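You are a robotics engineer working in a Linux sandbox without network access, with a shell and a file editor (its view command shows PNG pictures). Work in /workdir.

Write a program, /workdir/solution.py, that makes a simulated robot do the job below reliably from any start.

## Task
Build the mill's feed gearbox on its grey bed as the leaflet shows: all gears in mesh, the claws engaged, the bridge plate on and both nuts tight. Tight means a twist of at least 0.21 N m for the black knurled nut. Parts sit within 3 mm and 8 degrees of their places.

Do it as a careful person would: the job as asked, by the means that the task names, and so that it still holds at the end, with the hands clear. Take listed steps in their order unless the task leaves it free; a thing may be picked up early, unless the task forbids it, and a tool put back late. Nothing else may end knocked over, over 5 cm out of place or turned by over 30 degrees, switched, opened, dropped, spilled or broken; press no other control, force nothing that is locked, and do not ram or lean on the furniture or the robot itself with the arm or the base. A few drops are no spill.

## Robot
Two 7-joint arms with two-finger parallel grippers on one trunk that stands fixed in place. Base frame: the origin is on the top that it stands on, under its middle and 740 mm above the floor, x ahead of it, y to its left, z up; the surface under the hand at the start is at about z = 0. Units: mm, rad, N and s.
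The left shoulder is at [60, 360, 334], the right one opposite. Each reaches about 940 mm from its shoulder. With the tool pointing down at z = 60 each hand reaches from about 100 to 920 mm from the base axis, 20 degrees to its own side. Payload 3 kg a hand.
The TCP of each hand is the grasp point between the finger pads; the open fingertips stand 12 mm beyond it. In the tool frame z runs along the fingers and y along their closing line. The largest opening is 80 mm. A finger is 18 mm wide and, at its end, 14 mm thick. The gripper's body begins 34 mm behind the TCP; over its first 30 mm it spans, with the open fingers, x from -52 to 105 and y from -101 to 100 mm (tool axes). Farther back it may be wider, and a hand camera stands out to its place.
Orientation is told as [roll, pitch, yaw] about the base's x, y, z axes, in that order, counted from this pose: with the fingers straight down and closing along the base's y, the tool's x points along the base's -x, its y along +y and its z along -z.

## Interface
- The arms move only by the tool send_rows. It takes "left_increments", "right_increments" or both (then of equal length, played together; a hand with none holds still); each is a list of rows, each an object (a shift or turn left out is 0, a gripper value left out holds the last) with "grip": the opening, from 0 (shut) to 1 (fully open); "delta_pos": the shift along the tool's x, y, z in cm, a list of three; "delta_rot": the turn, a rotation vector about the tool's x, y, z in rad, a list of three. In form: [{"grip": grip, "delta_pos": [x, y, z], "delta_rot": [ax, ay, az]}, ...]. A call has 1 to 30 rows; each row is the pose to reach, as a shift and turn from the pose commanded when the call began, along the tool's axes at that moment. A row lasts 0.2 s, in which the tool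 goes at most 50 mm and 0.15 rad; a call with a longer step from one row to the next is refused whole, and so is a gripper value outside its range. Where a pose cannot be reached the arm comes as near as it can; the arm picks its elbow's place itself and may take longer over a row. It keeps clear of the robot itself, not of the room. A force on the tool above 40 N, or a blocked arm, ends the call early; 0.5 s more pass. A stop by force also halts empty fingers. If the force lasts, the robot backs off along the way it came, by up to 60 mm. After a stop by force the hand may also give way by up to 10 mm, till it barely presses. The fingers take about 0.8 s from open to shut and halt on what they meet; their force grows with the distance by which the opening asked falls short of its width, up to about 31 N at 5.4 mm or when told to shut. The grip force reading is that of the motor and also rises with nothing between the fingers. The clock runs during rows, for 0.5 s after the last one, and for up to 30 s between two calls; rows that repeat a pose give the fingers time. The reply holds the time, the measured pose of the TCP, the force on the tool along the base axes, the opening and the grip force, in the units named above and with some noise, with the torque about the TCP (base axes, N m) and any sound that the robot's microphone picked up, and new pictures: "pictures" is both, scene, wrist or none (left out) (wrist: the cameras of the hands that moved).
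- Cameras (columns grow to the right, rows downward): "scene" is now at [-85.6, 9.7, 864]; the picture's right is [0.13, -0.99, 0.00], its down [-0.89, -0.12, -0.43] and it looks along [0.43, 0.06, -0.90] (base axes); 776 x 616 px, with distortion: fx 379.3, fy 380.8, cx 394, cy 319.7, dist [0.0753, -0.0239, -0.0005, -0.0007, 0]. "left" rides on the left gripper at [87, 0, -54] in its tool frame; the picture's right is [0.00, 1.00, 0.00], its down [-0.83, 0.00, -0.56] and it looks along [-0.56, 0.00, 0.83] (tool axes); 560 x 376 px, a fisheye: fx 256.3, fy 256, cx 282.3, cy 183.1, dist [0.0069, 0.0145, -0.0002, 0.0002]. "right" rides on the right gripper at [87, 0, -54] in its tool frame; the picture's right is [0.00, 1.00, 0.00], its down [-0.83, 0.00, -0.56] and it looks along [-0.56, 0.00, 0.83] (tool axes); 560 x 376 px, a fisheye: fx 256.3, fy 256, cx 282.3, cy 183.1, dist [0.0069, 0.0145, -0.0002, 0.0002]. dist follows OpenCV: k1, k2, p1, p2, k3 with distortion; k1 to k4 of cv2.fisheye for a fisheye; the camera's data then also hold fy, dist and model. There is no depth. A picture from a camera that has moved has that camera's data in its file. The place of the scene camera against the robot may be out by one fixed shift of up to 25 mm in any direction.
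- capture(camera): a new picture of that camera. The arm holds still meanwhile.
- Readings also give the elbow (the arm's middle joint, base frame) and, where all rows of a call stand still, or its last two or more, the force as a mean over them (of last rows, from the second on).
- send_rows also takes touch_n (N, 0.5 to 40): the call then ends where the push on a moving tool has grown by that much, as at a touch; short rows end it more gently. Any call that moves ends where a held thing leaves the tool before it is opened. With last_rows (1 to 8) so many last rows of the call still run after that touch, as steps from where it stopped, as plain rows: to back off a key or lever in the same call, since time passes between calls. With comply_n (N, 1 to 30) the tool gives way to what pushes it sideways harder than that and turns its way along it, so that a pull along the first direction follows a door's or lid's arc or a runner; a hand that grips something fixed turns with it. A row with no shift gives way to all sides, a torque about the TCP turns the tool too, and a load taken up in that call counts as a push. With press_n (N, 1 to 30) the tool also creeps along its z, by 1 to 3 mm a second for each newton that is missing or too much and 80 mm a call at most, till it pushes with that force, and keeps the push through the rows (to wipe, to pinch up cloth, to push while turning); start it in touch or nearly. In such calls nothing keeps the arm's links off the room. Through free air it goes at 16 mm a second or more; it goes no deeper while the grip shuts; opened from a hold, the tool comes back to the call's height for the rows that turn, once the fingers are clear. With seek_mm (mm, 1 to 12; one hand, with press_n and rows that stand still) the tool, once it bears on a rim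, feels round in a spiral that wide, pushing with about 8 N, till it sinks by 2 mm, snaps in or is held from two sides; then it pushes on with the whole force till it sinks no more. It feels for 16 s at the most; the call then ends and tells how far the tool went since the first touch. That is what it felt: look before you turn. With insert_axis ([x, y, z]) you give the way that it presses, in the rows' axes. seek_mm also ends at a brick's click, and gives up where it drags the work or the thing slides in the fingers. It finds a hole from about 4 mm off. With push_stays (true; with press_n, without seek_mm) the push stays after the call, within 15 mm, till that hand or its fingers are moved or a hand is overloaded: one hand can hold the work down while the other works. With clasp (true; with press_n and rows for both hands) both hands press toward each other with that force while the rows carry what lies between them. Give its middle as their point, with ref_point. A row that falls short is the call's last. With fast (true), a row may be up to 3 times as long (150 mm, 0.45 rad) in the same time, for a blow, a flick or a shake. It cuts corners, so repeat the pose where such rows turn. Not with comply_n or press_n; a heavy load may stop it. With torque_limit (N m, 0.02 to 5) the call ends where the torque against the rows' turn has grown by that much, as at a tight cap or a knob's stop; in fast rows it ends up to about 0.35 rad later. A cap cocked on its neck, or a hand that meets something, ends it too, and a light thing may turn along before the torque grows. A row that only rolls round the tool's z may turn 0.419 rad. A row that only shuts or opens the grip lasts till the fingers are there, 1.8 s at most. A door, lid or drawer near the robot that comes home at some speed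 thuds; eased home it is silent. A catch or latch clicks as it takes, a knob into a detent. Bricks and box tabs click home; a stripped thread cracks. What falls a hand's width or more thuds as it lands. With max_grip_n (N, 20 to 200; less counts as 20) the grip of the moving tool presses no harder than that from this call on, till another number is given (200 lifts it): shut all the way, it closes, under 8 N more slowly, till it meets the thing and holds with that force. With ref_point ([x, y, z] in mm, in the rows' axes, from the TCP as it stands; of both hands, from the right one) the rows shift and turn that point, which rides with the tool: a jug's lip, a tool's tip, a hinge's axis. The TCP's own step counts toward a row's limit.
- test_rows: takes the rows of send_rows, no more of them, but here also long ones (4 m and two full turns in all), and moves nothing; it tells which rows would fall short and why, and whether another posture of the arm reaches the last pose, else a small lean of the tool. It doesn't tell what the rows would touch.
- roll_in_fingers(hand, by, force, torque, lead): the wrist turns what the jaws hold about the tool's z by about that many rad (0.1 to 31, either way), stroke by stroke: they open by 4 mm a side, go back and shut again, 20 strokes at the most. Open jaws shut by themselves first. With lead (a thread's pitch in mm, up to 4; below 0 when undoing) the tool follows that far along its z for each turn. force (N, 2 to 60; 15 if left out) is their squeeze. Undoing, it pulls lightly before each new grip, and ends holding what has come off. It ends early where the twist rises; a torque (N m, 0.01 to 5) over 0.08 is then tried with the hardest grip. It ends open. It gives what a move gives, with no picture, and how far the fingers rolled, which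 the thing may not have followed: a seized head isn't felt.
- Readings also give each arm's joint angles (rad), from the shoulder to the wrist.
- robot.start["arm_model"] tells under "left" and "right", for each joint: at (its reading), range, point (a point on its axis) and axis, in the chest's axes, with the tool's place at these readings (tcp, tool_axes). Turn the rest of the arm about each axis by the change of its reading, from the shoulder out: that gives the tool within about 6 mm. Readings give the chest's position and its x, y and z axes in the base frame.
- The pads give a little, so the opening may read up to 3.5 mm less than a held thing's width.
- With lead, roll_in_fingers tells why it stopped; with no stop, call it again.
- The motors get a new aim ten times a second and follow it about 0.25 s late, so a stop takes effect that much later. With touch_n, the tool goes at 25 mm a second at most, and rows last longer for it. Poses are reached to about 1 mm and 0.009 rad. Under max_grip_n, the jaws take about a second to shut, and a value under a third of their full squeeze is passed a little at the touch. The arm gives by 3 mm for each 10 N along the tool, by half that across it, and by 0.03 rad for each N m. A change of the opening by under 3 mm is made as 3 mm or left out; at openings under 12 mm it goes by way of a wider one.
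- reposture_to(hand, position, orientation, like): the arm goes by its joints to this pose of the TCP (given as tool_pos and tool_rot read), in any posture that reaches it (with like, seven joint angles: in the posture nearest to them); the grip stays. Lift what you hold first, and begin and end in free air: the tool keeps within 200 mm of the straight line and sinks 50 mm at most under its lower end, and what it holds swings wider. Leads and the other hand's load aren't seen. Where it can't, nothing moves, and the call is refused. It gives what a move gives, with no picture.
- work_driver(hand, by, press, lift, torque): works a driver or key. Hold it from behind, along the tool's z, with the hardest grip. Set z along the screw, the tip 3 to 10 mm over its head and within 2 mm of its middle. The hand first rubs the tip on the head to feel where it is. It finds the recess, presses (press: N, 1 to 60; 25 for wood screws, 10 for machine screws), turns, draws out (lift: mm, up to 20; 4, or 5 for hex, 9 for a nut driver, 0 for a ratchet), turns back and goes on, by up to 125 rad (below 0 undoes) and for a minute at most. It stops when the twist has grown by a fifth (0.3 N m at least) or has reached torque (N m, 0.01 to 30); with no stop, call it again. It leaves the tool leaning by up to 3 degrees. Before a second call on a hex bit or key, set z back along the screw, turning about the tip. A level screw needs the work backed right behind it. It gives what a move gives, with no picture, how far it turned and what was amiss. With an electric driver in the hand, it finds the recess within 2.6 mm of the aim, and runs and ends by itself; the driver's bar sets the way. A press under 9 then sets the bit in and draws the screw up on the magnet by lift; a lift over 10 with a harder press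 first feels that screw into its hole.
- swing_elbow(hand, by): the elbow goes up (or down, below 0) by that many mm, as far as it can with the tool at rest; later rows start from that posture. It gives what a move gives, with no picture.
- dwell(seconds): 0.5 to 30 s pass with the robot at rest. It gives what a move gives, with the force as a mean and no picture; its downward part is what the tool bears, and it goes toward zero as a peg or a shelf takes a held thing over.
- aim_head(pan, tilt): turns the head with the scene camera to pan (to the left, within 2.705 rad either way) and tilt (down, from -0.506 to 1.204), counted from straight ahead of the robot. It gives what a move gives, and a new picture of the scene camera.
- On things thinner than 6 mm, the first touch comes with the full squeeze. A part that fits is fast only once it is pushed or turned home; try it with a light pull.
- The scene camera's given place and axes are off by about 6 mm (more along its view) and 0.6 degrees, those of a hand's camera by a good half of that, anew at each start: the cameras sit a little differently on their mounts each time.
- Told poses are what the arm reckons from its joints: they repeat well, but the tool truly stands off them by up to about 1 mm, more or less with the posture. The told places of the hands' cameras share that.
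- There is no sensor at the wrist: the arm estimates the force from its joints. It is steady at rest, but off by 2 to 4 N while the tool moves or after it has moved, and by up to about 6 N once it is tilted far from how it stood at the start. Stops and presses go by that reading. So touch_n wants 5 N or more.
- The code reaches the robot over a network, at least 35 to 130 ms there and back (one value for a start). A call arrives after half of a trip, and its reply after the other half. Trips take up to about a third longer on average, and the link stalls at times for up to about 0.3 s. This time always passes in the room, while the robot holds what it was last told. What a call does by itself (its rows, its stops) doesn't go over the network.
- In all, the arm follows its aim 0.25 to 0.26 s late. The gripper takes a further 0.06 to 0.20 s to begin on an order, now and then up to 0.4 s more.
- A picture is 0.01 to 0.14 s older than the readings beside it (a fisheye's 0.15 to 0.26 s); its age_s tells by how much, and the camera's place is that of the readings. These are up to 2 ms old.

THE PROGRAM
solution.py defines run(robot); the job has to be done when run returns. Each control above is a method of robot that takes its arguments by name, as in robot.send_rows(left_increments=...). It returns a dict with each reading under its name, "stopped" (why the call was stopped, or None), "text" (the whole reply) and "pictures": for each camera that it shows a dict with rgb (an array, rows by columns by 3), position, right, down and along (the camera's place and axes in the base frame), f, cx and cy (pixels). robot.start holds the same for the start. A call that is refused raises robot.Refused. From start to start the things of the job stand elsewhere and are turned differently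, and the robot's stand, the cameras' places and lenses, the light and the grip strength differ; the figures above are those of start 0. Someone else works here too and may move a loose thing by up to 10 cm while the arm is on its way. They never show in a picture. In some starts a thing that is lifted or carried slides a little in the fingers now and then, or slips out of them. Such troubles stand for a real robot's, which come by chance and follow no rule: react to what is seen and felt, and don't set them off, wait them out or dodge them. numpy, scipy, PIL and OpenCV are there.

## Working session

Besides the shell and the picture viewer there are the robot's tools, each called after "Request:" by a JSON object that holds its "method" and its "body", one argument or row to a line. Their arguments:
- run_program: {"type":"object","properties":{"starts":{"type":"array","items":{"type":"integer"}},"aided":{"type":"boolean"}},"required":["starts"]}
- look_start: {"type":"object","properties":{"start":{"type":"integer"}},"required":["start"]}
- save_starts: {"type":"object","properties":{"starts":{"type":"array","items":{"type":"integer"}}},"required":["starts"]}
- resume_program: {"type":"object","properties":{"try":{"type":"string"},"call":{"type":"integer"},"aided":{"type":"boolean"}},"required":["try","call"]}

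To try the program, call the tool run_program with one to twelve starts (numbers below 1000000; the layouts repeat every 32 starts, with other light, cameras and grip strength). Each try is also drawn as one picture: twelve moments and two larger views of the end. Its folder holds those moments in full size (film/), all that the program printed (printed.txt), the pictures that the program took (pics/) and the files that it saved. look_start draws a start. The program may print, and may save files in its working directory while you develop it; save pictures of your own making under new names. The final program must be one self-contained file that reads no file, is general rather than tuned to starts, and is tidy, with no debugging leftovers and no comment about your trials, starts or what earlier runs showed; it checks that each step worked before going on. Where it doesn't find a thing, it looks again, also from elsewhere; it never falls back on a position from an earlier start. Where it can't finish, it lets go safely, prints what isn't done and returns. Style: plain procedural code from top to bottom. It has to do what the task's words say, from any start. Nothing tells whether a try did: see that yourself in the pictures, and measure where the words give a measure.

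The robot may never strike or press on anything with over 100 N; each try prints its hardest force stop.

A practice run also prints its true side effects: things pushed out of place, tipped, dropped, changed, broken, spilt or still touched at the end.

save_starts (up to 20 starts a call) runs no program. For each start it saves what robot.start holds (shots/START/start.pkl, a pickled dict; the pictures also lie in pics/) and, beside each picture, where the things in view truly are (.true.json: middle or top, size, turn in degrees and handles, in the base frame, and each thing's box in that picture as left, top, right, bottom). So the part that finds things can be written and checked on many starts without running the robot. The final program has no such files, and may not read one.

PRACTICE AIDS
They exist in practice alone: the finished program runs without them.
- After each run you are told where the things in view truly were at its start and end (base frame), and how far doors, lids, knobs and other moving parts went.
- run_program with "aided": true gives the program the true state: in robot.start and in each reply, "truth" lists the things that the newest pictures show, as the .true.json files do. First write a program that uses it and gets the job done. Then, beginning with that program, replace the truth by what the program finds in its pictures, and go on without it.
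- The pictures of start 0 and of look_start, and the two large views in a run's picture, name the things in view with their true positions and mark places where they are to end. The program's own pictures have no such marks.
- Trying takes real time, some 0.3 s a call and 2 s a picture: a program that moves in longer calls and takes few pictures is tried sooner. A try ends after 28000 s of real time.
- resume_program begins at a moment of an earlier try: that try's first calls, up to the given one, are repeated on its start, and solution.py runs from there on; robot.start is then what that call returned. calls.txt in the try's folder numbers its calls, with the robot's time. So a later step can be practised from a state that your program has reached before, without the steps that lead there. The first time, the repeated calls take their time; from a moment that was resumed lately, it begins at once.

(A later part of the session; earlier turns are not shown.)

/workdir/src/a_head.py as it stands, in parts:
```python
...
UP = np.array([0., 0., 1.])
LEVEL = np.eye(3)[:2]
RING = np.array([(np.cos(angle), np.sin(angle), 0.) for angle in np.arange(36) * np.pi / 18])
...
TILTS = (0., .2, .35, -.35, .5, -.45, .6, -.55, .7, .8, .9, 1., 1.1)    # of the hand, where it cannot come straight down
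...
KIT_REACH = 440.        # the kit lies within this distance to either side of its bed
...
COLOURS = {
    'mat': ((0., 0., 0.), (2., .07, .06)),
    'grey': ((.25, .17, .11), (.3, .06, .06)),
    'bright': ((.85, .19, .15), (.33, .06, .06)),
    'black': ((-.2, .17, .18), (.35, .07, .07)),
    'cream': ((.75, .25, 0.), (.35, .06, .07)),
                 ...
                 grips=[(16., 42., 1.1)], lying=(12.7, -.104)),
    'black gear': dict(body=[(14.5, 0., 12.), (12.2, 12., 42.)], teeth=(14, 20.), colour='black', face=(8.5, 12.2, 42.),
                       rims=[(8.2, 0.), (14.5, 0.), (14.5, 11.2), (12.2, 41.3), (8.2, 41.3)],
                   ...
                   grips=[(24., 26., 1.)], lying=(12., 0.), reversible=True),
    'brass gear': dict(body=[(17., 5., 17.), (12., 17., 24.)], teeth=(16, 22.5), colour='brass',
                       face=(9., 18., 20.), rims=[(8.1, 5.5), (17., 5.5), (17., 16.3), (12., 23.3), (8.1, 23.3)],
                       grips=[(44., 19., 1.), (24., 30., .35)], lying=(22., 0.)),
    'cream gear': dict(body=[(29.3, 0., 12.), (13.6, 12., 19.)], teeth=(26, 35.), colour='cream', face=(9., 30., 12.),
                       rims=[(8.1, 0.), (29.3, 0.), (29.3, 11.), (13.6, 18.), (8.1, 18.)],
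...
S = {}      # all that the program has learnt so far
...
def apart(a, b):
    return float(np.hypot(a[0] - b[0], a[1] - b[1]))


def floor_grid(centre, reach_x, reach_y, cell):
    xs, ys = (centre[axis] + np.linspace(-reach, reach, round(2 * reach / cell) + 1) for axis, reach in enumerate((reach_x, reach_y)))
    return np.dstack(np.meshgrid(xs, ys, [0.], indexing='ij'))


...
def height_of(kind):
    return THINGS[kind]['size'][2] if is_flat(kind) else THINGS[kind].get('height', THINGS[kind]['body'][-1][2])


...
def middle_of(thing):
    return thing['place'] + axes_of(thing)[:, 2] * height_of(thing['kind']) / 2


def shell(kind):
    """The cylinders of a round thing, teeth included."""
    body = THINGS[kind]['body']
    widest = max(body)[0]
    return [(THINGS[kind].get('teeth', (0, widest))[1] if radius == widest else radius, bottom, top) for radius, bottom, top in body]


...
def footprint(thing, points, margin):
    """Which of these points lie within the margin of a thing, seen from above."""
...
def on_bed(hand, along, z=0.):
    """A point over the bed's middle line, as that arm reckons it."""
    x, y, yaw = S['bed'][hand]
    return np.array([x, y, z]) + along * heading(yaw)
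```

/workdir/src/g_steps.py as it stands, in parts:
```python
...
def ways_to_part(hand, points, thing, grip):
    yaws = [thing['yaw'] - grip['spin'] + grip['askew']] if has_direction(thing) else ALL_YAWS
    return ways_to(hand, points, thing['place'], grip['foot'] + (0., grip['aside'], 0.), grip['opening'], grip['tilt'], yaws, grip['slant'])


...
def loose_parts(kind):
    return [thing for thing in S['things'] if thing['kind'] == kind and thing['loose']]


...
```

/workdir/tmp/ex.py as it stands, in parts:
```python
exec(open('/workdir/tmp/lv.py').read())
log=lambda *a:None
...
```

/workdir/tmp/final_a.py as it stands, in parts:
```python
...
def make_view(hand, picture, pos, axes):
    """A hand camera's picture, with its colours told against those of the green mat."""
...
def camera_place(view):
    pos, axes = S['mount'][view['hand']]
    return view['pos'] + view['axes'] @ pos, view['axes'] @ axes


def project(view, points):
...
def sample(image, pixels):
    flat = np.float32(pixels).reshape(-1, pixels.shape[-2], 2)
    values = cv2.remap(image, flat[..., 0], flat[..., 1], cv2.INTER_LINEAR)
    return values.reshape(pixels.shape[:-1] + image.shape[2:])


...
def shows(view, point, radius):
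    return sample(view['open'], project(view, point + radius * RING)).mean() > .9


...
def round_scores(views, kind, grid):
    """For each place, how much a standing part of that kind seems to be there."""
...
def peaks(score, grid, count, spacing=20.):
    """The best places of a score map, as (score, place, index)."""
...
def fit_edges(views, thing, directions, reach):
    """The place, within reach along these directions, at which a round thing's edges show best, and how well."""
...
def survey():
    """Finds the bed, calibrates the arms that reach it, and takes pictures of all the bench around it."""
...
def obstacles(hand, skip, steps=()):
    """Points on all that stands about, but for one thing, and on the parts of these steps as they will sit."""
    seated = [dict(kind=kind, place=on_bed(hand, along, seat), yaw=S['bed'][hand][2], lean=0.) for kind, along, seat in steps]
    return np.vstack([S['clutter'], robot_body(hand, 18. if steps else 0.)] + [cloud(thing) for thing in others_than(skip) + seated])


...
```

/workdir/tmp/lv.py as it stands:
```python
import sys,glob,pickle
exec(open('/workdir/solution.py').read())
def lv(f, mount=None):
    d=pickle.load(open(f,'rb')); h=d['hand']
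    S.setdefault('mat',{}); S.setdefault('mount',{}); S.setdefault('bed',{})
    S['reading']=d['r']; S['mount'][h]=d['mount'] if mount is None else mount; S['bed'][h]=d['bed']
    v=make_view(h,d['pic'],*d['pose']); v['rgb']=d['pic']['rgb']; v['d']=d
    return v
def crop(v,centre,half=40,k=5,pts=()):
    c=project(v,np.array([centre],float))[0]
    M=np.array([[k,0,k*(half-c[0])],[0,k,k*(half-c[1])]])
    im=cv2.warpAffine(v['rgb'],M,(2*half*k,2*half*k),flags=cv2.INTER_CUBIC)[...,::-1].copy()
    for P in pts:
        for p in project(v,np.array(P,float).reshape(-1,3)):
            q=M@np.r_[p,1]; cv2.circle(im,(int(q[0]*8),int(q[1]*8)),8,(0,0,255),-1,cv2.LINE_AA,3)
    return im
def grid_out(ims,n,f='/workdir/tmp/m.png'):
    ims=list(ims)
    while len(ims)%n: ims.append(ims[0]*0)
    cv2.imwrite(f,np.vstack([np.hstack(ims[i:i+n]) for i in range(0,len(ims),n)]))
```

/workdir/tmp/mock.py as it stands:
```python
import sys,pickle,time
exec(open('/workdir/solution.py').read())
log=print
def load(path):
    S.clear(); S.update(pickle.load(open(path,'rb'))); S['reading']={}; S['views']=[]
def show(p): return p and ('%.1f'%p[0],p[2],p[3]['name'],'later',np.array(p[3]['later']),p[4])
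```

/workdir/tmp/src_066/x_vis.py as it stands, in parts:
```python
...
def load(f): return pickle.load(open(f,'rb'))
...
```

```bash
cd /workdir; awk '$2>885 && $2<915' runs/067_start222/calls.txt | cut -c1-150; cat src/z_r.py; grep -n "" runs/067_start218/log.txt | grep -v "refused\|way not\|      try\|SEEK\|   down\|STOP" | sed -n '/plate., -7.5/,$p' | cut -c1-180 | head -70
```

```text
657 885.3 s send_rows
658 886.6 s send_rows
659 886.7 s test_rows
660 887.5 s send_rows
661 889.8 s reposture_to
662 889.9 s test_rows
663 890.6 s send_rows
664 891.7 s send_rows
665 896.5 s send_rows
666 897.3 s send_rows
667 898.6 s send_rows
668 903.9 s send_rows
669 904.6 s send_rows
670 905.3 s send_rows
671 907.3 s send_rows
672 908.6 s send_rows
673 908.7 s test_rows
674 909.4 s send_rows
675 911.0 s reposture_to
676 911.1 s test_rows
677 911.9 s send_rows
678 913.7 s send_rows
679 914.8 s send_rows


def run(robot):
    begin(robot)
    aim, t = S['aim'], robot.start['t']
    path, first, count = {1220: ('061_start195/step15', 15, 1), 1537: ('061_start195/step15', 15, 0), 856: ('061_start197/step9', 9, 1)}[round(t)]
    restore(robot, path)
    S['aim'] = aim
    D['aided'] = False
    if not count:
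        S['working'] = 'right'
        settle('right', loose_parts('nut')[0], STEPS[15])
    for step in STEPS[first:first + count]:
        print(step, any(fetch(step, loose_parts(step[0])) for _ in range(40)))
    check_nuts()
    clear_hands()
256:('plate', -7.5, 68.0) right (0.0, 0.0, 0.0, 44.0, -40, 0.0, 0.0) [388.    63.36   0.  ] lean 0.00 cost 13.0 True t 1157.1
257:   plate holes [  60.     7.5  -45.   107.5 -107.5] [0.45 0.73 0.  ]
258:   TOUCHED 0.0 [-0.19  0.62  8.8 ] True
259:   TOUCHED 0.9 [-1.29 -0.48  8.8 ] True
260:   TOUCHED -0.9 [1.51 0.12 8.9 ] True
261:   TOUCHED 1.8 [-1.59  0.22  9.1 ] True
262:   TOUCHED -1.8 [ 1.91 -0.78  9.  ] True
263:   PICK FAILED [ 0.91 -0.48 13.1 ] None 43.9
264:('plate', -7.5, 68.0) left (0.2, 3.141592653589793, 0.0, 44.0, 36, 0.0, 0.0) [387.35  62.46   0.  ] lean 0.00 cost 18.5 True t 1193.5
268:   gone plate [387.35  62.46   0.  ] 0.21 -> 0.72 [361.35  48.46   0.  ] err -1.0
269:   MOVED plate err -1.0
270:('plate', -7.5, 68.0) left (0.35, 3.141592653589793, 0.0, 44.0, 51, 0.0, 0.0) [361.35  48.46   0.  ] lean 0.00 cost 13.2 True t 1211.6
271:   plate holes [ 60.    7.5 -45. ] [0.22 0.21 0.  ]
272:('plate', -7.5, 68.0) right (0.0, 3.141592653589793, 0.0, 44.0, -60, 0.0, 0.0) [358.66  38.47   0.  ] lean 0.00 cost 8.6 True t 1220.7
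274:   plate holes [ 60.    7.5 -45. ] [0.06 0.55 0.  ]
275:   grip right width 29.9 [-0.14  0.49  0.4 ]
286:   put down plate [400.21 217.86   0.  ] yaw 1.57 lean 0.00 cost 4.6 z 0.0
287:('plate', -7.5, 68.0) right (0.0, 0.0, 0.0, 44.0, 0, 0.0, 0.0) [400.21 217.86   0.  ] lean 0.00 cost 4.1 True t 1333.0
288:   plate holes [ 60.    7.5 -45. ] [0.15 0.3  0.  ]
289:   grip right width 29.8 [0.12 0.04 0.  ]
302:   put down plate [400.5  157.84   0.  ] yaw 1.57 lean 0.00 cost 5.5 z 0.0
303:('plate', -7.5, 68.0) right (0.0, 0.0, 0.0, 44.0, 20, 0.0, 0.0) [400.5  157.84   0.  ] lean 0.00 cost 6.0 True t 1460.2
304:   plate holes [ 60.    7.5 -45. ] [0.25 0.5  0.  ]
305:   grip right width 29.8 [-0.01 -0.04  0.1 ]
318:   put down plate [400.11 178.     0.  ] yaw 1.57 lean 0.00 cost 3.2 z 0.0
319:('plate', -7.5, 68.0) right (0.0, 0.0, 0.0, 44.0, 0, 0.0, 0.0) [400.11 178.     0.  ] lean 0.00 cost 4.5 True t 1586.5
320:   plate holes [ 60.    7.5 -45. ] [0.05 0.4  0.  ]
321:   grip right width 29.8 [0.03 0.2  0.4 ]
334:   put down plate [400.4  158.52   0.  ] yaw 1.57 lean 0.00 cost 5.4 z 0.0
335:('plate', -7.5, 68.0) right (0.0, 0.0, 0.0, 44.0, 20, 0.0, 0.0) [400.4  158.52   0.  ] lean 0.00 cost 6.0 True t 1705.7
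336:   plate holes [ 60.    7.5 -45. ] [0.  0.5 0. ]
337:   grip right width 29.8 [0.5  0.28 0.2 ]
350:   put down plate [400.52 178.45   0.  ] yaw 1.57 lean 0.00 cost 3.2 z 0.0
351:('plate', -7.5, 68.0) right (0.0, 0.0, 0.0, 44.0, 0, 0.0, 0.0) [400.52 178.45   0.  ] lean 0.00 cost 4.3 True t 1831.9
352:   plate holes [ 60.    7.5 -45. ] [0.15 0.3  0.  ]
353:   grip right width 29.8 [ 0.33 -0.05  0.4 ]
366:   put down plate [400.37 157.74   0.  ] yaw 1.57 lean 0.00 cost 5.5 z 0.0
367:('plate', -7.5, 68.0) right (0.0, 0.0, 0.0, 44.0, 20, 0.0, 0.0) [400.37 157.74   0.  ] lean 0.00 cost 6.0 True t 1955.2
368:   plate holes [ 60.    7.5 -45. ] [0.25 0.2  0.  ]
369:   grip right width 29.8 [ 0.01 -0.24  0.1 ]
382:   put down plate [400.22 177.98   0.  ] yaw 1.57 lean 0.00 cost 3.2 z 0.0
383:('plate', -7.5, 68.0) right (0.0, 0.0, 0.0, 44.0, 0, 0.0, 0.0) [400.22 177.98   0.  ] lean 0.00 cost 4.4 True t 2078.3
384:   plate holes [ 60.    7.5 -45. ] [0.05 0.2  0.  ]
385:   grip right width 29.8 [0.   0.32 0.2 ]
398:   put down plate [400.4  157.74   0.  ] yaw 1.57 lean 0.00 cost 5.3 z 0.0
399:('plate', -7.5, 68.0) right (0.0, 0.0, 0.0, 44.0, 20, 0.0, 0.0) [400.4  157.74   0.  ] lean 0.00 cost 6.0 True t 2197.7
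400:   plate holes [ 60.    7.5 -45. ] [0.15 0.1  0.  ]
401:   grip right width 29.9 [0.09 0.06 0.6 ]
414:   put down plate [400.09 177.43   0.  ] yaw 1.57 lean 0.00 cost 3.2 z 0.0
415:('plate', -7.5, 68.0) right (0.0, 0.0, 0.0, 44.0, 0, 0.0, 0.0) [400.09 177.43   0.  ] lean 0.00 cost 4.5 True t 2320.8
416:   plate holes [ 60.    7.5 -45. ] [0.  0.4 0. ]
417:   grip right width 29.8 [0.12 0.27 0.3 ]
430:   put down plate [400.1  157.85   0.  ] yaw 1.57 lean 0.00 cost 5.3 z 0.0
431:('plate', -7.5, 68.0) right (0.0, 0.0, 0.0, 44.0, 20, 0.0, 0.0) [400.1  157.85   0.  ] lean 0.00 cost 6.1 True t 2445.9
432:   plate holes [ 60.    7.5 -45. ] [0.15 0.3  0.  ]
433:   grip right width 29.8 [-0.04  0.25 -0.1 ]
435:DROPPED plate [400.76 156.48 151.06] 2460.5 stopped in row 4 (right hand): the held thing left the tool; the commanded pose is now the measured one
436:   test_rows right [198.61 223.67 260.  ] row 1 (row 1: the arm would meet the other arm; short by 82.0 mm and 0.14 rad; no clear posture reaches the la
437:   PLATE 0.875034749507904 [398.76 172.48   0.  ] 1.6 []
438:('plate', -7.5, 68.0) right (0.0, 0.0, 0.0, 44.0, 0, 0.0, 0.0) [398.76 172.48   0.  ] lean 0.00 cost 4.7 True t 2473.7
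439:   plate holes [  60.     7.5  -45.   107.5 -107.5] [0.25 0.73 0.  ]
440:('plate', -7.5, 68.0) right (0.0, 3.141592653589793, 0.0, 44.0, 0, 0.0, 0.0) [399.49 173.5    0.  ] lean 0.00 cost 5.1 True t 2483.5
441:   plate holes [  60.     7.5  -45.   107.5 -107.5] [0.42 0.61 0.  ]
442:   grip right width 29.8 [-0.05 -0.19  0.2 ]
444:SAVE step14 t 2512.7
445:('nut', 100.0, 78.0) right (0.0, 0.0, 0.0, 43.0, 0, 0.0, 0.0) [178.     9.36   0.  ] lean 0.00 cost 3.2 True t 2512.7
446:   fit nut [177.4    8.26   0.  ] moved [-0.6 -1.1  0. ] 0.00 score 0.79 truth -1.0
451:   grip right width 29.1 [ 0.3   0.24 -0.3 ]
453:   stroke 3.01 [267.  258.  101.7]  [3.0, -1.6, 0.4] [0.13, 0.2, 0.27] 32.2
454:   pull True [0. 0. 0.] [1.3, 0.2, 0.2]
```

```bash
cd /workdir; grep -h "plate holes" runs/0[56]*_start*/log.txt | sed 's/\] \[.*//' | tr -s ' ' | sort | uniq -c | sort -rn | head; grep -h "stock steel" runs/0[56]*_start*/log.txt | awk '{print $(NF-2), $0}' | sort -n | head -14 | cut -c1-100;  cat > tmp/a7.py <<'EOF'
exec(open('/workdir/tmp/lv.py').read())
ims=[]
for f in sorted(glob.glob('/workdir/runs/067_start220/v0[0-2]*.pkl')):
    v=lv(f)
    for P in ([91,-227,12],):
        p=project(v,np.array([P],float))[0]
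        if 0<p[0]<560 and 0<p[1]<376:
            im=crop(v,P,half=50,k=3); cv2.putText(im,f[-10:-4]+v['hand'][0]+' %d'%np.linalg.norm(camera_place(v)[0]-P)+' o%.1f'%sample(v['open'],p[None])[0],(5,20),0,.6,(0,255,255),2); ims.append(im)
grid_out(ims,4)
print(len(ims))
EOF
python3 tmp/a7.py
```

```text
     43  plate holes [ 60. 7.5 -45. 107.5 -107.5
     40  plate holes [ 60. 7.5 -45. 107.5
     15  plate holes [ 60. 7.5 -45. -107.5
     13  plate holes [ 60. 7.5 -45. 
      1  plate holes [ 60. 7.5 107.5
0.25 stock steel gear [ 250.   -499.85    0.  ] 0.25 err -1.0
0.45 stock steel gear [ 208.   -398.73    0.  ] 0.45 err 0.7
0.47 stock steel gear [ 226.   -408.42    0.  ] 0.47 err 1.6
0.48 stock steel gear [  50.   -199.94    0.  ] 0.48 err -1.0
0.49 stock steel gear [ 208.   -395.84    0.  ] 0.49 err 2.2
0.49 stock steel gear [472.   29.5   0. ] 0.49 err -1.0
0.50 stock steel gear [ 160.   -462.52    0.  ] 0.50 err 1.8
0.51 stock steel gear [  46.   -196.54    0.  ] 0.51 err 3.9
0.52 stock steel gear [  46.   -198.48    0.  ] 0.52 err -1.0
0.52 stock steel gear [  62.   -106.46    0.  ] 0.52 err -1.0
0.52 stock steel gear [ 226. -408.    0.] 0.52 err 2.0
0.53 stock steel gear [ 236.   -310.44    0.  ] 0.53 err 0.6
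0.53 stock steel gear [ 474.   -186.63    0.  ] 0.53 err 1.4
0.54 stock steel gear [  44.  -198.3    0. ] 0.54 err 1.2
18
```

View /workdir/tmp/m.png

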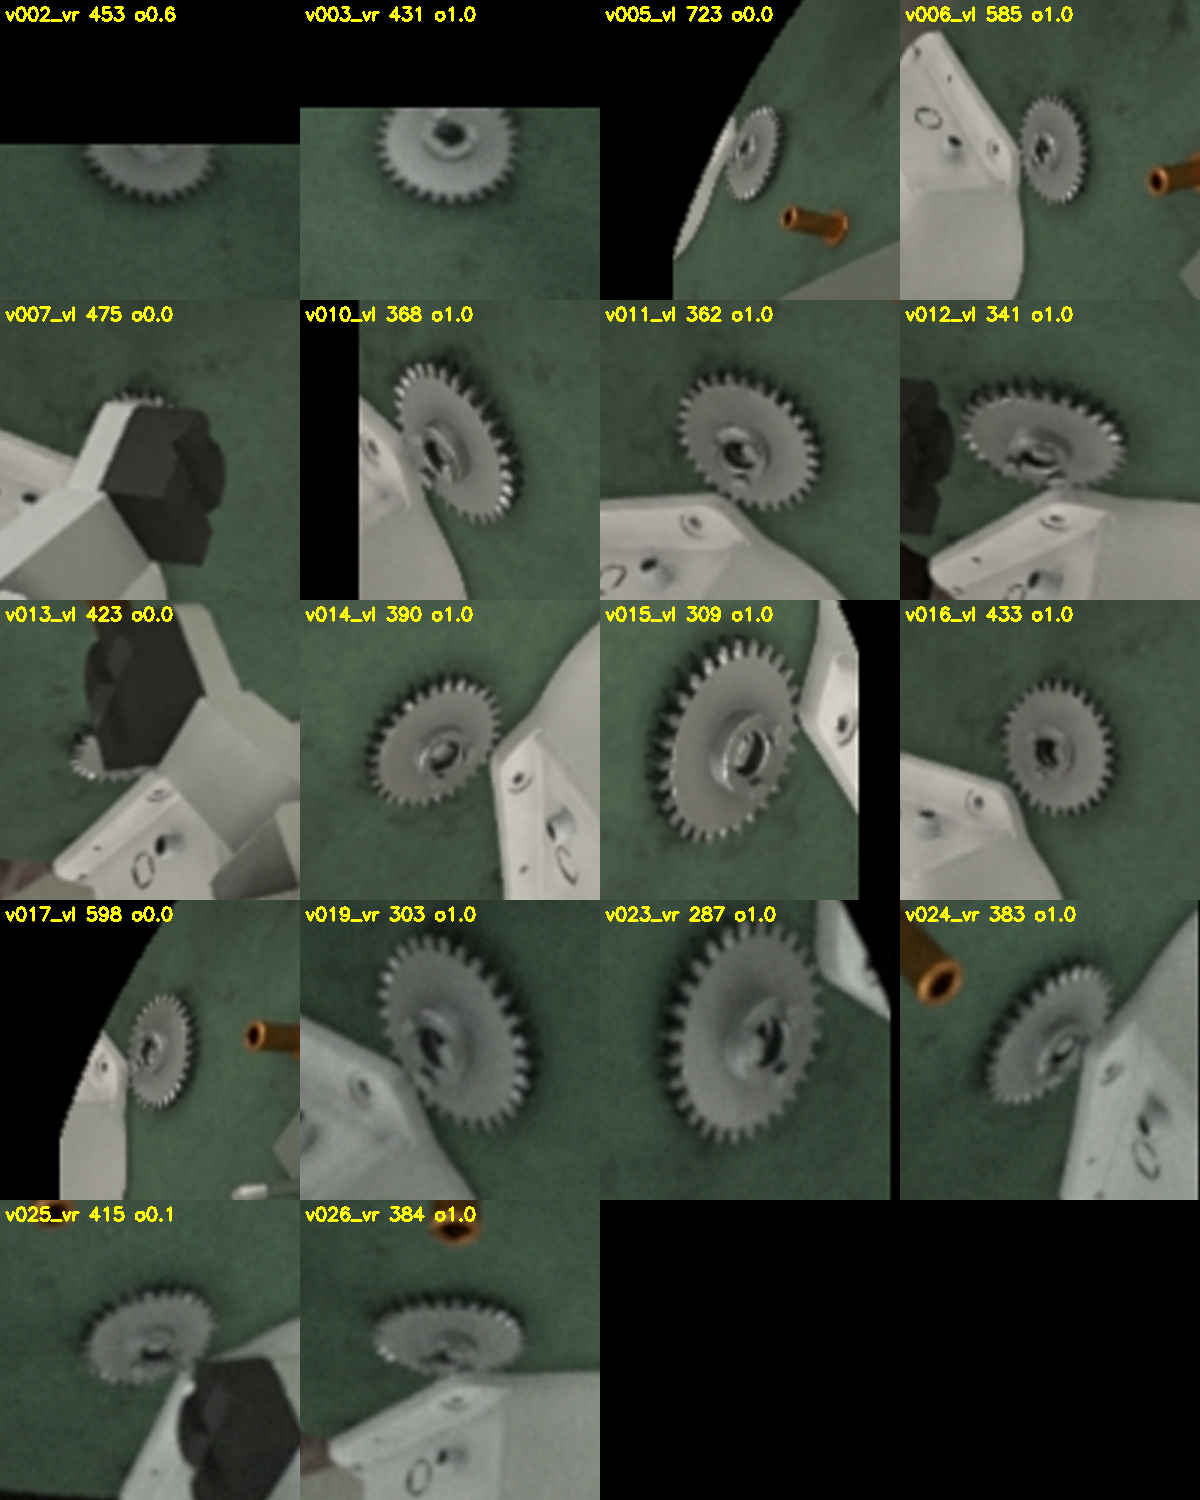

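```bash
cd /workdir; cat > tmp/a8.py <<'EOF'
exec(open('/workdir/tmp/lv.py').read())
import re,os
def survey_views(run):
    st=pickle.load(open(run+'/survey.state','rb'))
    S.clear(); S.update(st); S['mat']={}
    files=[f for f in sorted(glob.glob(run+'/v*_v.pkl'))]
    views=[]; 
    for f in files:
        d=pickle.load(open(f,'rb'))
        if d['things']: break
        S['reading']=d['r']; v=make_view(d['hand'],d['pic'],*d['pose']); v['f']=f; v['rgb']=d['pic']['rgb']
        views.append(v)
    # the calibration views: only every second one is used
    keep=[]; n={}
    for i,v in enumerate(views):
        z=v['pos'][2]
        if z<250:
            n[v['hand']]=n.get(v['hand'],-1)+1
            if n[v['hand']]%2==0: continue
        if v['hand'] in S['hands']: keep.append(v)
    S['views']=keep
    return st
if __name__=='__main__':
  for run in sorted(glob.glob('/workdir/runs/06[67]_*')):
    st=survey_views(run)
    P=[t for t in st['things'] if t['kind']=='steel gear'][0]['place']
    if run.endswith('220'): P=np.array([91.,-227,0])
    C=[]
    for v in S['views']:
        px=project(v,P+12*UP+23*RING)
        if sample(v['open'],px).mean()>.95: C.append((np.linalg.norm(camera_place(v)[0]-P),*np.median(sample(v['colours'],px),0)))
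    C=np.array(sorted(C))[:4]
    print(run[-12:],P[:2].round(),C[:,1],np.median(C[:,2:],0))
EOF
python3 tmp/a8.py
```

```text
066_start204 [276.  10.] [0.59 0.8  1.05 1.07] [0.2  0.16]
066_start205 [ 208. -396.] [0.58 0.32 0.67 0.56] [0.19 0.14]
066_start206 [390. -35.] [0.68 0.69 0.69 0.64] [0.2  0.13]
066_start207 [172.  91.] [1.14 1.04 1.02 0.79] [0.2  0.17]
066_start208 [ 176. -230.] [0.66 1.03 0.76 1.13] [0.21 0.15]
066_start209 [ 160. -463.] [0.69 0.37 0.4 ] [0.18 0.13]
066_start210 [ 288. -166.] [0.65 0.58 0.89 1.03] [0.2  0.16]
066_start211 [ 226. -408.] [0.62 0.4  0.57 0.48] [0.19 0.14]
066_start212 [ 434. -329.] [1.07 1.01 0.45 0.88] [0.2  0.16]
066_start213 [188. 290.] [0.6  0.99 0.4 ] [0.2  0.15]
066_start214 [ 474. -187.] [0.52 0.48 0.54 1.  ] [0.2  0.12]
066_start215 [ 118. -200.] [0.65 0.44 0.5  0.84] [0.19 0.15]
067_start216 [  50. -200.] [0.64 0.63 0.5  0.81] [0.19 0.17]
067_start217 [  62. -106.] [0.9  1.19 1.09 0.54] [0.19 0.17]
067_start218 [282. -59.] [0.69 0.63 0.92 0.97] [0.19 0.16]
067_start219 [472.  29.] [0.45 0.81 0.64 0.47] [0.19 0.14]
067_start220 [  91. -227.] [0.39 0.44 0.31 0.42] [0.19 0.14]
067_start221 [ 368. -243.] [0.75 0.59 0.48 0.66] [0.19 0.14]
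067_start222 [ 456. -275.] [0.49 0.59 0.96 0.55] [0.19 0.13]
067_start223 [ 348. -158.] [0.93 1.09 1.09 0.88] [0.19 0.16]
067_start224 [470.  11.] [0.58 0.51 0.47 0.91] [0.19 0.13]
067_start225 [ 404. -371.] [1.11 1.05 0.77 0.42] [0.19 0.17]
067_start226 [  46. -198.] [0.61 0.61 0.41 0.71] [0.19 0.15]
067_start227 [166.  33.] [1.09 1.02 0.98 0.63] [0.2  0.16]
```

```bash
cd /workdir; ls -d runs/0[56]*_start* | sed 's/_start.*//' | uniq -c | tr '\n' ' '; du -sh runs; df -h . | tail -1; cat > tmp/a9.py <<'EOF'
__name__='x'
exec(open('/workdir/tmp/a8.py').read())
KINDS=('cream gear', 'steel gear', 'brass gear', 'bush','pillar', 'spacer', 'black gear', 'nut')
def edge_score(kind,place):
    views=[v for v in S['views'] if shows(v,place+height_of(kind)/2*UP,max(shell(kind))[0])]
    views=sorted(views,key=lambda v:np.linalg.norm(camera_place(v)[0]-place))[:3]
    return [fit_edges([v],dict(kind=kind,place=place,yaw=0.,lean=0.),LEVEL,4.)[1] for v in views]
out=[]
for run in sorted(glob.glob('/workdir/runs/06[0167]_start*'))[int(sys.argv[1])::2]:
    if not os.path.exists(run+'/survey.state'): continue
    st=survey_views(run)
    things=st['stock']
    if run.endswith('067_start220'): [t for t in things if t['kind']=='steel gear'][0]['place']=np.array([91.,-227,0])
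    grid = floor_grid((290, S['bed'][S['hands'][0]][1]), 290, KIT_REACH + 60, 2.)
    order=[t['kind'] for t in things]
    for kind in KINDS:
        for variant in ((0,1) if kind in('steel gear','spacer') else (0,)):
            old=COLOURS['bright']
            if variant: COLOURS['bright']=((.7,.19,.15),(.45,.06,.06))
            sc=round_scores(S['views'],kind,grid)
            COLOURS['bright']=old
            for o in things[:order.index(kind)]: sc[footprint(o,grid,7.)]=-1
            sc[np.abs(grid[..., 1] - on_bed(S['hands'][0], 0.)[1]) > KIT_REACH] -= .3
            for s,p,_ in peaks(sc,grid,order.count(kind)+2,25.):
                true=any(apart(p,t['place'])<9 for t in things if t['kind']==kind)
                out.append((run[-12:],kind,variant,true,s,p,edge_score(kind,p)))
pickle.dump(out,open('/workdir/tmp/cand%s.pkl'%sys.argv[1],'wb'))
EOF
(time python3 tmp/a9.py 0) 2>&1 | grep -v "^$\|user\|sys" & python3 tmp/a9.py 1; wait
```

```text
      1 runs/050       1 runs/051       1 runs/052       1 runs/053       1 runs/054       1 runs/055       1 runs/056       1 runs/057      12 runs/058       1 runs/059      12 runs/060      12 runs/061       1 runs/062       1 runs/063       1 runs/064       1 runs/065      12 runs/066      12 runs/067 14G	runs
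/dev/vda        252G   16G   66G  19% /
real	2m9.268s
```

```bash
cd /workdir; cat > tmp/a10.py <<'EOF'
import pickle,numpy as np,collections
np.set_printoptions(precision=2,suppress=True,linewidth=200)
O=pickle.load(open('/workdir/tmp/cand0.pkl','rb'))+pickle.load(open('/workdir/tmp/cand1.pkl','rb'))
for kv in sorted({(o[1],o[2]) for o in O}):
    L=[o for o in O if (o[1],o[2])==kv]
    runs=sorted({o[0] for o in L})
    print(kv,len(runs),'n true',sum(o[3] for o in L))
    for name,f in (('colour',lambda o:o[4]),('edge',lambda o:np.mean(o[6]) if o[6] else 0),('sum',lambda o:o[4]+(np.mean(o[6]) if o[6] else 0)),('sum2',lambda o:o[4]+2*(np.mean(o[6]) if o[6] else 0))):
        T=[f(o) for o in L if o[3]]; F=[f(o) for o in L if not o[3]]
        M=sorted((min([f(o) for o in L if o[0]==r and o[3]] or [-1])-max(f(o) for o in L if o[0]==r and not o[3])) for r in runs)
        print('   %6s true'%name,np.percentile(T,[0,5,50]),'false',np.percentile(F,[50,95,100]),'margins',np.array(M[:4]))
EOF
python3 tmp/a10.py
```

```text
('black gear', 0) 48 n true 48
   colour true [0.45 0.47 0.56] false [0.12 0.2  0.26] margins [0.27 0.28 0.3  0.31]
     edge true [0.62 0.67 0.74] false [0.36 0.48 0.5 ] margins [0.2  0.22 0.23 0.25]
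      sum true [1.17 1.2  1.3 ] false [0.49 0.63 0.68] margins [0.59 0.61 0.62 0.62]
     sum2 true [1.79 1.9  2.03] false [0.85 1.1  1.15] margins [0.79 0.87 0.88 0.88]
('brass gear', 0) 48 n true 48
   colour true [0.24 0.29 0.37] false [0.08 0.09 0.1 ] margins [0.18 0.18 0.21 0.21]
     edge true [0.81 0.83 0.87] false [0.45 0.53 0.59] margins [0.27 0.29 0.31 0.31]
      sum true [1.09 1.14 1.24] false [0.53 0.61 0.67] margins [0.48 0.49 0.52 0.53]
     sum2 true [1.94 1.98 2.11] false [0.98 1.13 1.26] margins [0.77 0.79 0.81 0.85]
('bush', 0) 48 n true 144
   colour true [0.33 0.44 0.55] false [0.11 0.15 0.24] margins [0.2  0.2  0.25 0.26]
     edge true [0.61 0.83 0.95] false [0.41 0.58 0.59] margins [0.05 0.19 0.22 0.26]
      sum true [1.06 1.35 1.49] false [0.54 0.71 0.74] margins [0.4  0.57 0.59 0.6 ]
     sum2 true [1.67 2.21 2.44] false [0.95 1.28 1.32] margins [0.45 0.8  0.86 0.88]
('cream gear', 0) 48 n true 48
   colour true [0.61 0.63 0.71] false [0.11 0.12 0.13] margins [0.49 0.5  0.51 0.51]
     edge true [0.65 0.68 0.72] false [0.26 0.31 0.4 ] margins [0.31 0.32 0.39 0.39]
      sum true [1.33 1.36 1.43] false [0.37 0.43 0.51] margins [0.83 0.89 0.93 0.95]
     sum2 true [2.01 2.05 2.16] false [0.63 0.75 0.92] margins [1.14 1.21 1.35 1.39]
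('nut', 0) 48 n true 96
   colour true [0.43 0.6  0.72] false [0.1  0.14 0.29] margins [0.32 0.32 0.36 0.44]
     edge true [0.72 0.76 0.84] false [0.3  0.55 0.69] margins [0.07 0.11 0.18 0.22]
      sum true [1.29 1.37 1.56] false [0.4  0.67 0.98] margins [0.39 0.47 0.73 0.77]
     sum2 true [2.05 2.16 2.41] false [0.7  1.21 1.67] margins [0.46 0.58 0.96 0.97]
('pillar', 0) 48 n true 96
   colour true [0.44 0.48 0.63] false [0.17 0.19 0.2 ] margins [0.27 0.29 0.3  0.3 ]
     edge true [0.57 0.72 0.83] false [0.5  0.58 0.59] margins [0.03 0.1  0.13 0.16]
      sum true [1.16 1.26 1.46] false [0.67 0.75 0.77] margins [0.4  0.51 0.51 0.55]
     sum2 true [1.79 2.   2.29] false [1.18 1.33 1.37] margins [0.5  0.54 0.68 0.73]
('spacer', 0) 48 n true 48
   colour true [0.58 0.62 0.69] false [0.18 0.23 0.26] margins [0.39 0.39 0.4  0.4 ]
     edge true [0.59 0.71 0.81] false [0.32 0.45 0.49] margins [0.2  0.28 0.29 0.3 ]
      sum true [1.23 1.36 1.53] false [0.53 0.66 0.68] margins [0.71 0.75 0.77 0.8 ]
     sum2 true [1.83 2.07 2.35] false [0.85 1.09 1.17] margins [0.91 1.03 1.07 1.1 ]
('spacer', 1) 48 n true 48
   colour true [0.68 0.69 0.75] false [0.14 0.18 0.23] margins [0.51 0.52 0.53 0.53]
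     edge true [0.59 0.71 0.81] false [0.39 0.52 0.59] margins [0.22 0.22 0.24 0.25]
      sum true [1.3  1.43 1.59] false [0.51 0.66 0.74] margins [0.77 0.8  0.85 0.87]
     sum2 true [1.89 2.13 2.4 ] false [0.91 1.17 1.33] margins [0.99 1.02 1.1  1.11]
('steel gear', 0) 48 n true 48
   colour true [0.22 0.48 0.61] false [0.22 0.27 0.32] margins [-0.03  0.2   0.23  0.24]
     edge true [0.56 0.58 0.69] false [0.39 0.61 0.64] margins [-0.04 -0.03 -0.    0.02]
      sum true [0.79 1.12 1.3 ] false [0.61 0.87 0.94] margins [-0.03  0.19  0.23  0.24]
     sum2 true [1.35 1.7  1.99] false [0.99 1.48 1.57] margins [-0.03  0.14  0.21  0.29]
('steel gear', 1) 48 n true 48
   colour true [0.4  0.56 0.65] false [0.21 0.3  0.31] margins [0.14 0.15 0.29 0.29]
     edge true [0.58 0.58 0.69] false [0.46 0.61 0.64] margins [-0.04 -0.03  0.01  0.02]
      sum true [0.98 1.22 1.33] false [0.7  0.9  0.93] margins [0.15 0.29 0.31 0.37]
     sum2 true [1.56 1.8  2.02] false [1.17 1.51 1.55] margins [0.16 0.26 0.27 0.43]
```

```bash
cd /workdir; cat > tmp/a11.py <<'EOF'
exec(open('/workdir/tmp/lv.py').read())
fs=sorted(glob.glob('/workdir/runs/067_start216/v*close*.pkl'))
ax=dict(kind='axle',place=np.zeros(3),yaw=-2.62,lean=.28); ax['place']=np.array([160.1,243.6,46.85])-middle_of(ax)
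print(ax['place'])
grid_out([crop(lv(f),[160,244,40],half=70,k=4,pts=[[ax['place'],2*middle_of(ax)-ax['place'],[168,249,20],[168,249,6]]]) for f in fs],2)
EOF
python3 tmp/a11.py; cat > tmp/a12.py <<'EOF'
exec(open('/workdir/tmp/mock.py').read())
load('/workdir/runs/067_start216/step2.state')
ax=loose_parts('axle')[0]
ax.update(place=np.zeros(3),yaw=-2.62,lean=.28); ax['place']=np.array([160.1,243.6,46.85])-middle_of(ax)
for tilt in TILTS:
    for maker in (lying_grips,leaning_grips):
        G=maker(ax,tilt); n=0; best=None
        for hand in S['hands']:
            pts=obstacles(hand,ax)
            for g in G:
                g=dict(g,opening=g['span']+14,slant=0.,aside=0.)
                w=ways_to_part(hand,pts,ax,g)
                if w:
                    n+=1; c=(round(w[0][0]+g['risk'],1),hand,round(g['spin'],2),np.array(g['later']))
                    best=c if best is None or c[0]<best[0] else best
        print(tilt,maker.__name__,len(G),n,best)
EOF
python3 tmp/a12.py
```

```text
[169.21 248.83  10.33]
0.0 lying_grips 5 0 None
0.0 leaning_grips 12 0 None
0.2 lying_grips 2 0 None
0.2 leaning_grips 12 0 None
0.35 lying_grips 2 0 None
0.35 leaning_grips 12 1 (np.float64(17.1), 'right', np.float64(5.24), array([0.21, 0.  ]))
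-0.35 lying_grips 2 0 None
-0.35 leaning_grips 12 4 (np.float64(7.6), 'right', np.float64(2.09), array([-0.21,  0.  ]))
0.5 lying_grips 2 0 None
0.5 leaning_grips 12 1 (np.float64(12.5), 'right', np.float64(5.24), array([0.36, 0.  ]))
-0.45 lying_grips 3 0 None
-0.45 leaning_grips 12 4 (np.float64(8.1), 'right', np.float64(2.09), array([-0.31,  0.  ]))
0.6 lying_grips 2 0 None
0.6 leaning_grips 12 4 (np.float64(12.4), 'right', np.float64(5.24), array([0.46, 0.  ]))
-0.55 lying_grips 3 0 None
-0.55 leaning_grips 12 5 (np.float64(8.5), 'right', np.float64(2.09), array([-0.41,  0.  ]))
0.7 lying_grips 2 0 None
0.7 leaning_grips 12 7 (np.float64(10.7), 'right', np.float64(5.24), array([0.56, 0.  ]))
0.8 lying_grips 2 0 None
0.8 leaning_grips 12 7 (np.float64(9.8), 'left', np.float64(4.19), array([0.94, 0.  ]))
0.9 lying_grips 4 0 None
0.9 leaning_grips 12 7 (np.float64(9.3), 'left', np.float64(4.19), array([1.04, 0.  ]))
1.0 lying_grips 4 0 None
1.0 leaning_grips 12 8 (np.float64(9.7), 'left', np.float64(5.24), array([0.86, 0.  ]))
1.1 lying_grips 4 0 None
1.1 leaning_grips 12 7 (np.float64(10.1), 'left', np.float64(5.24), array([0.96, 0.  ]))
```

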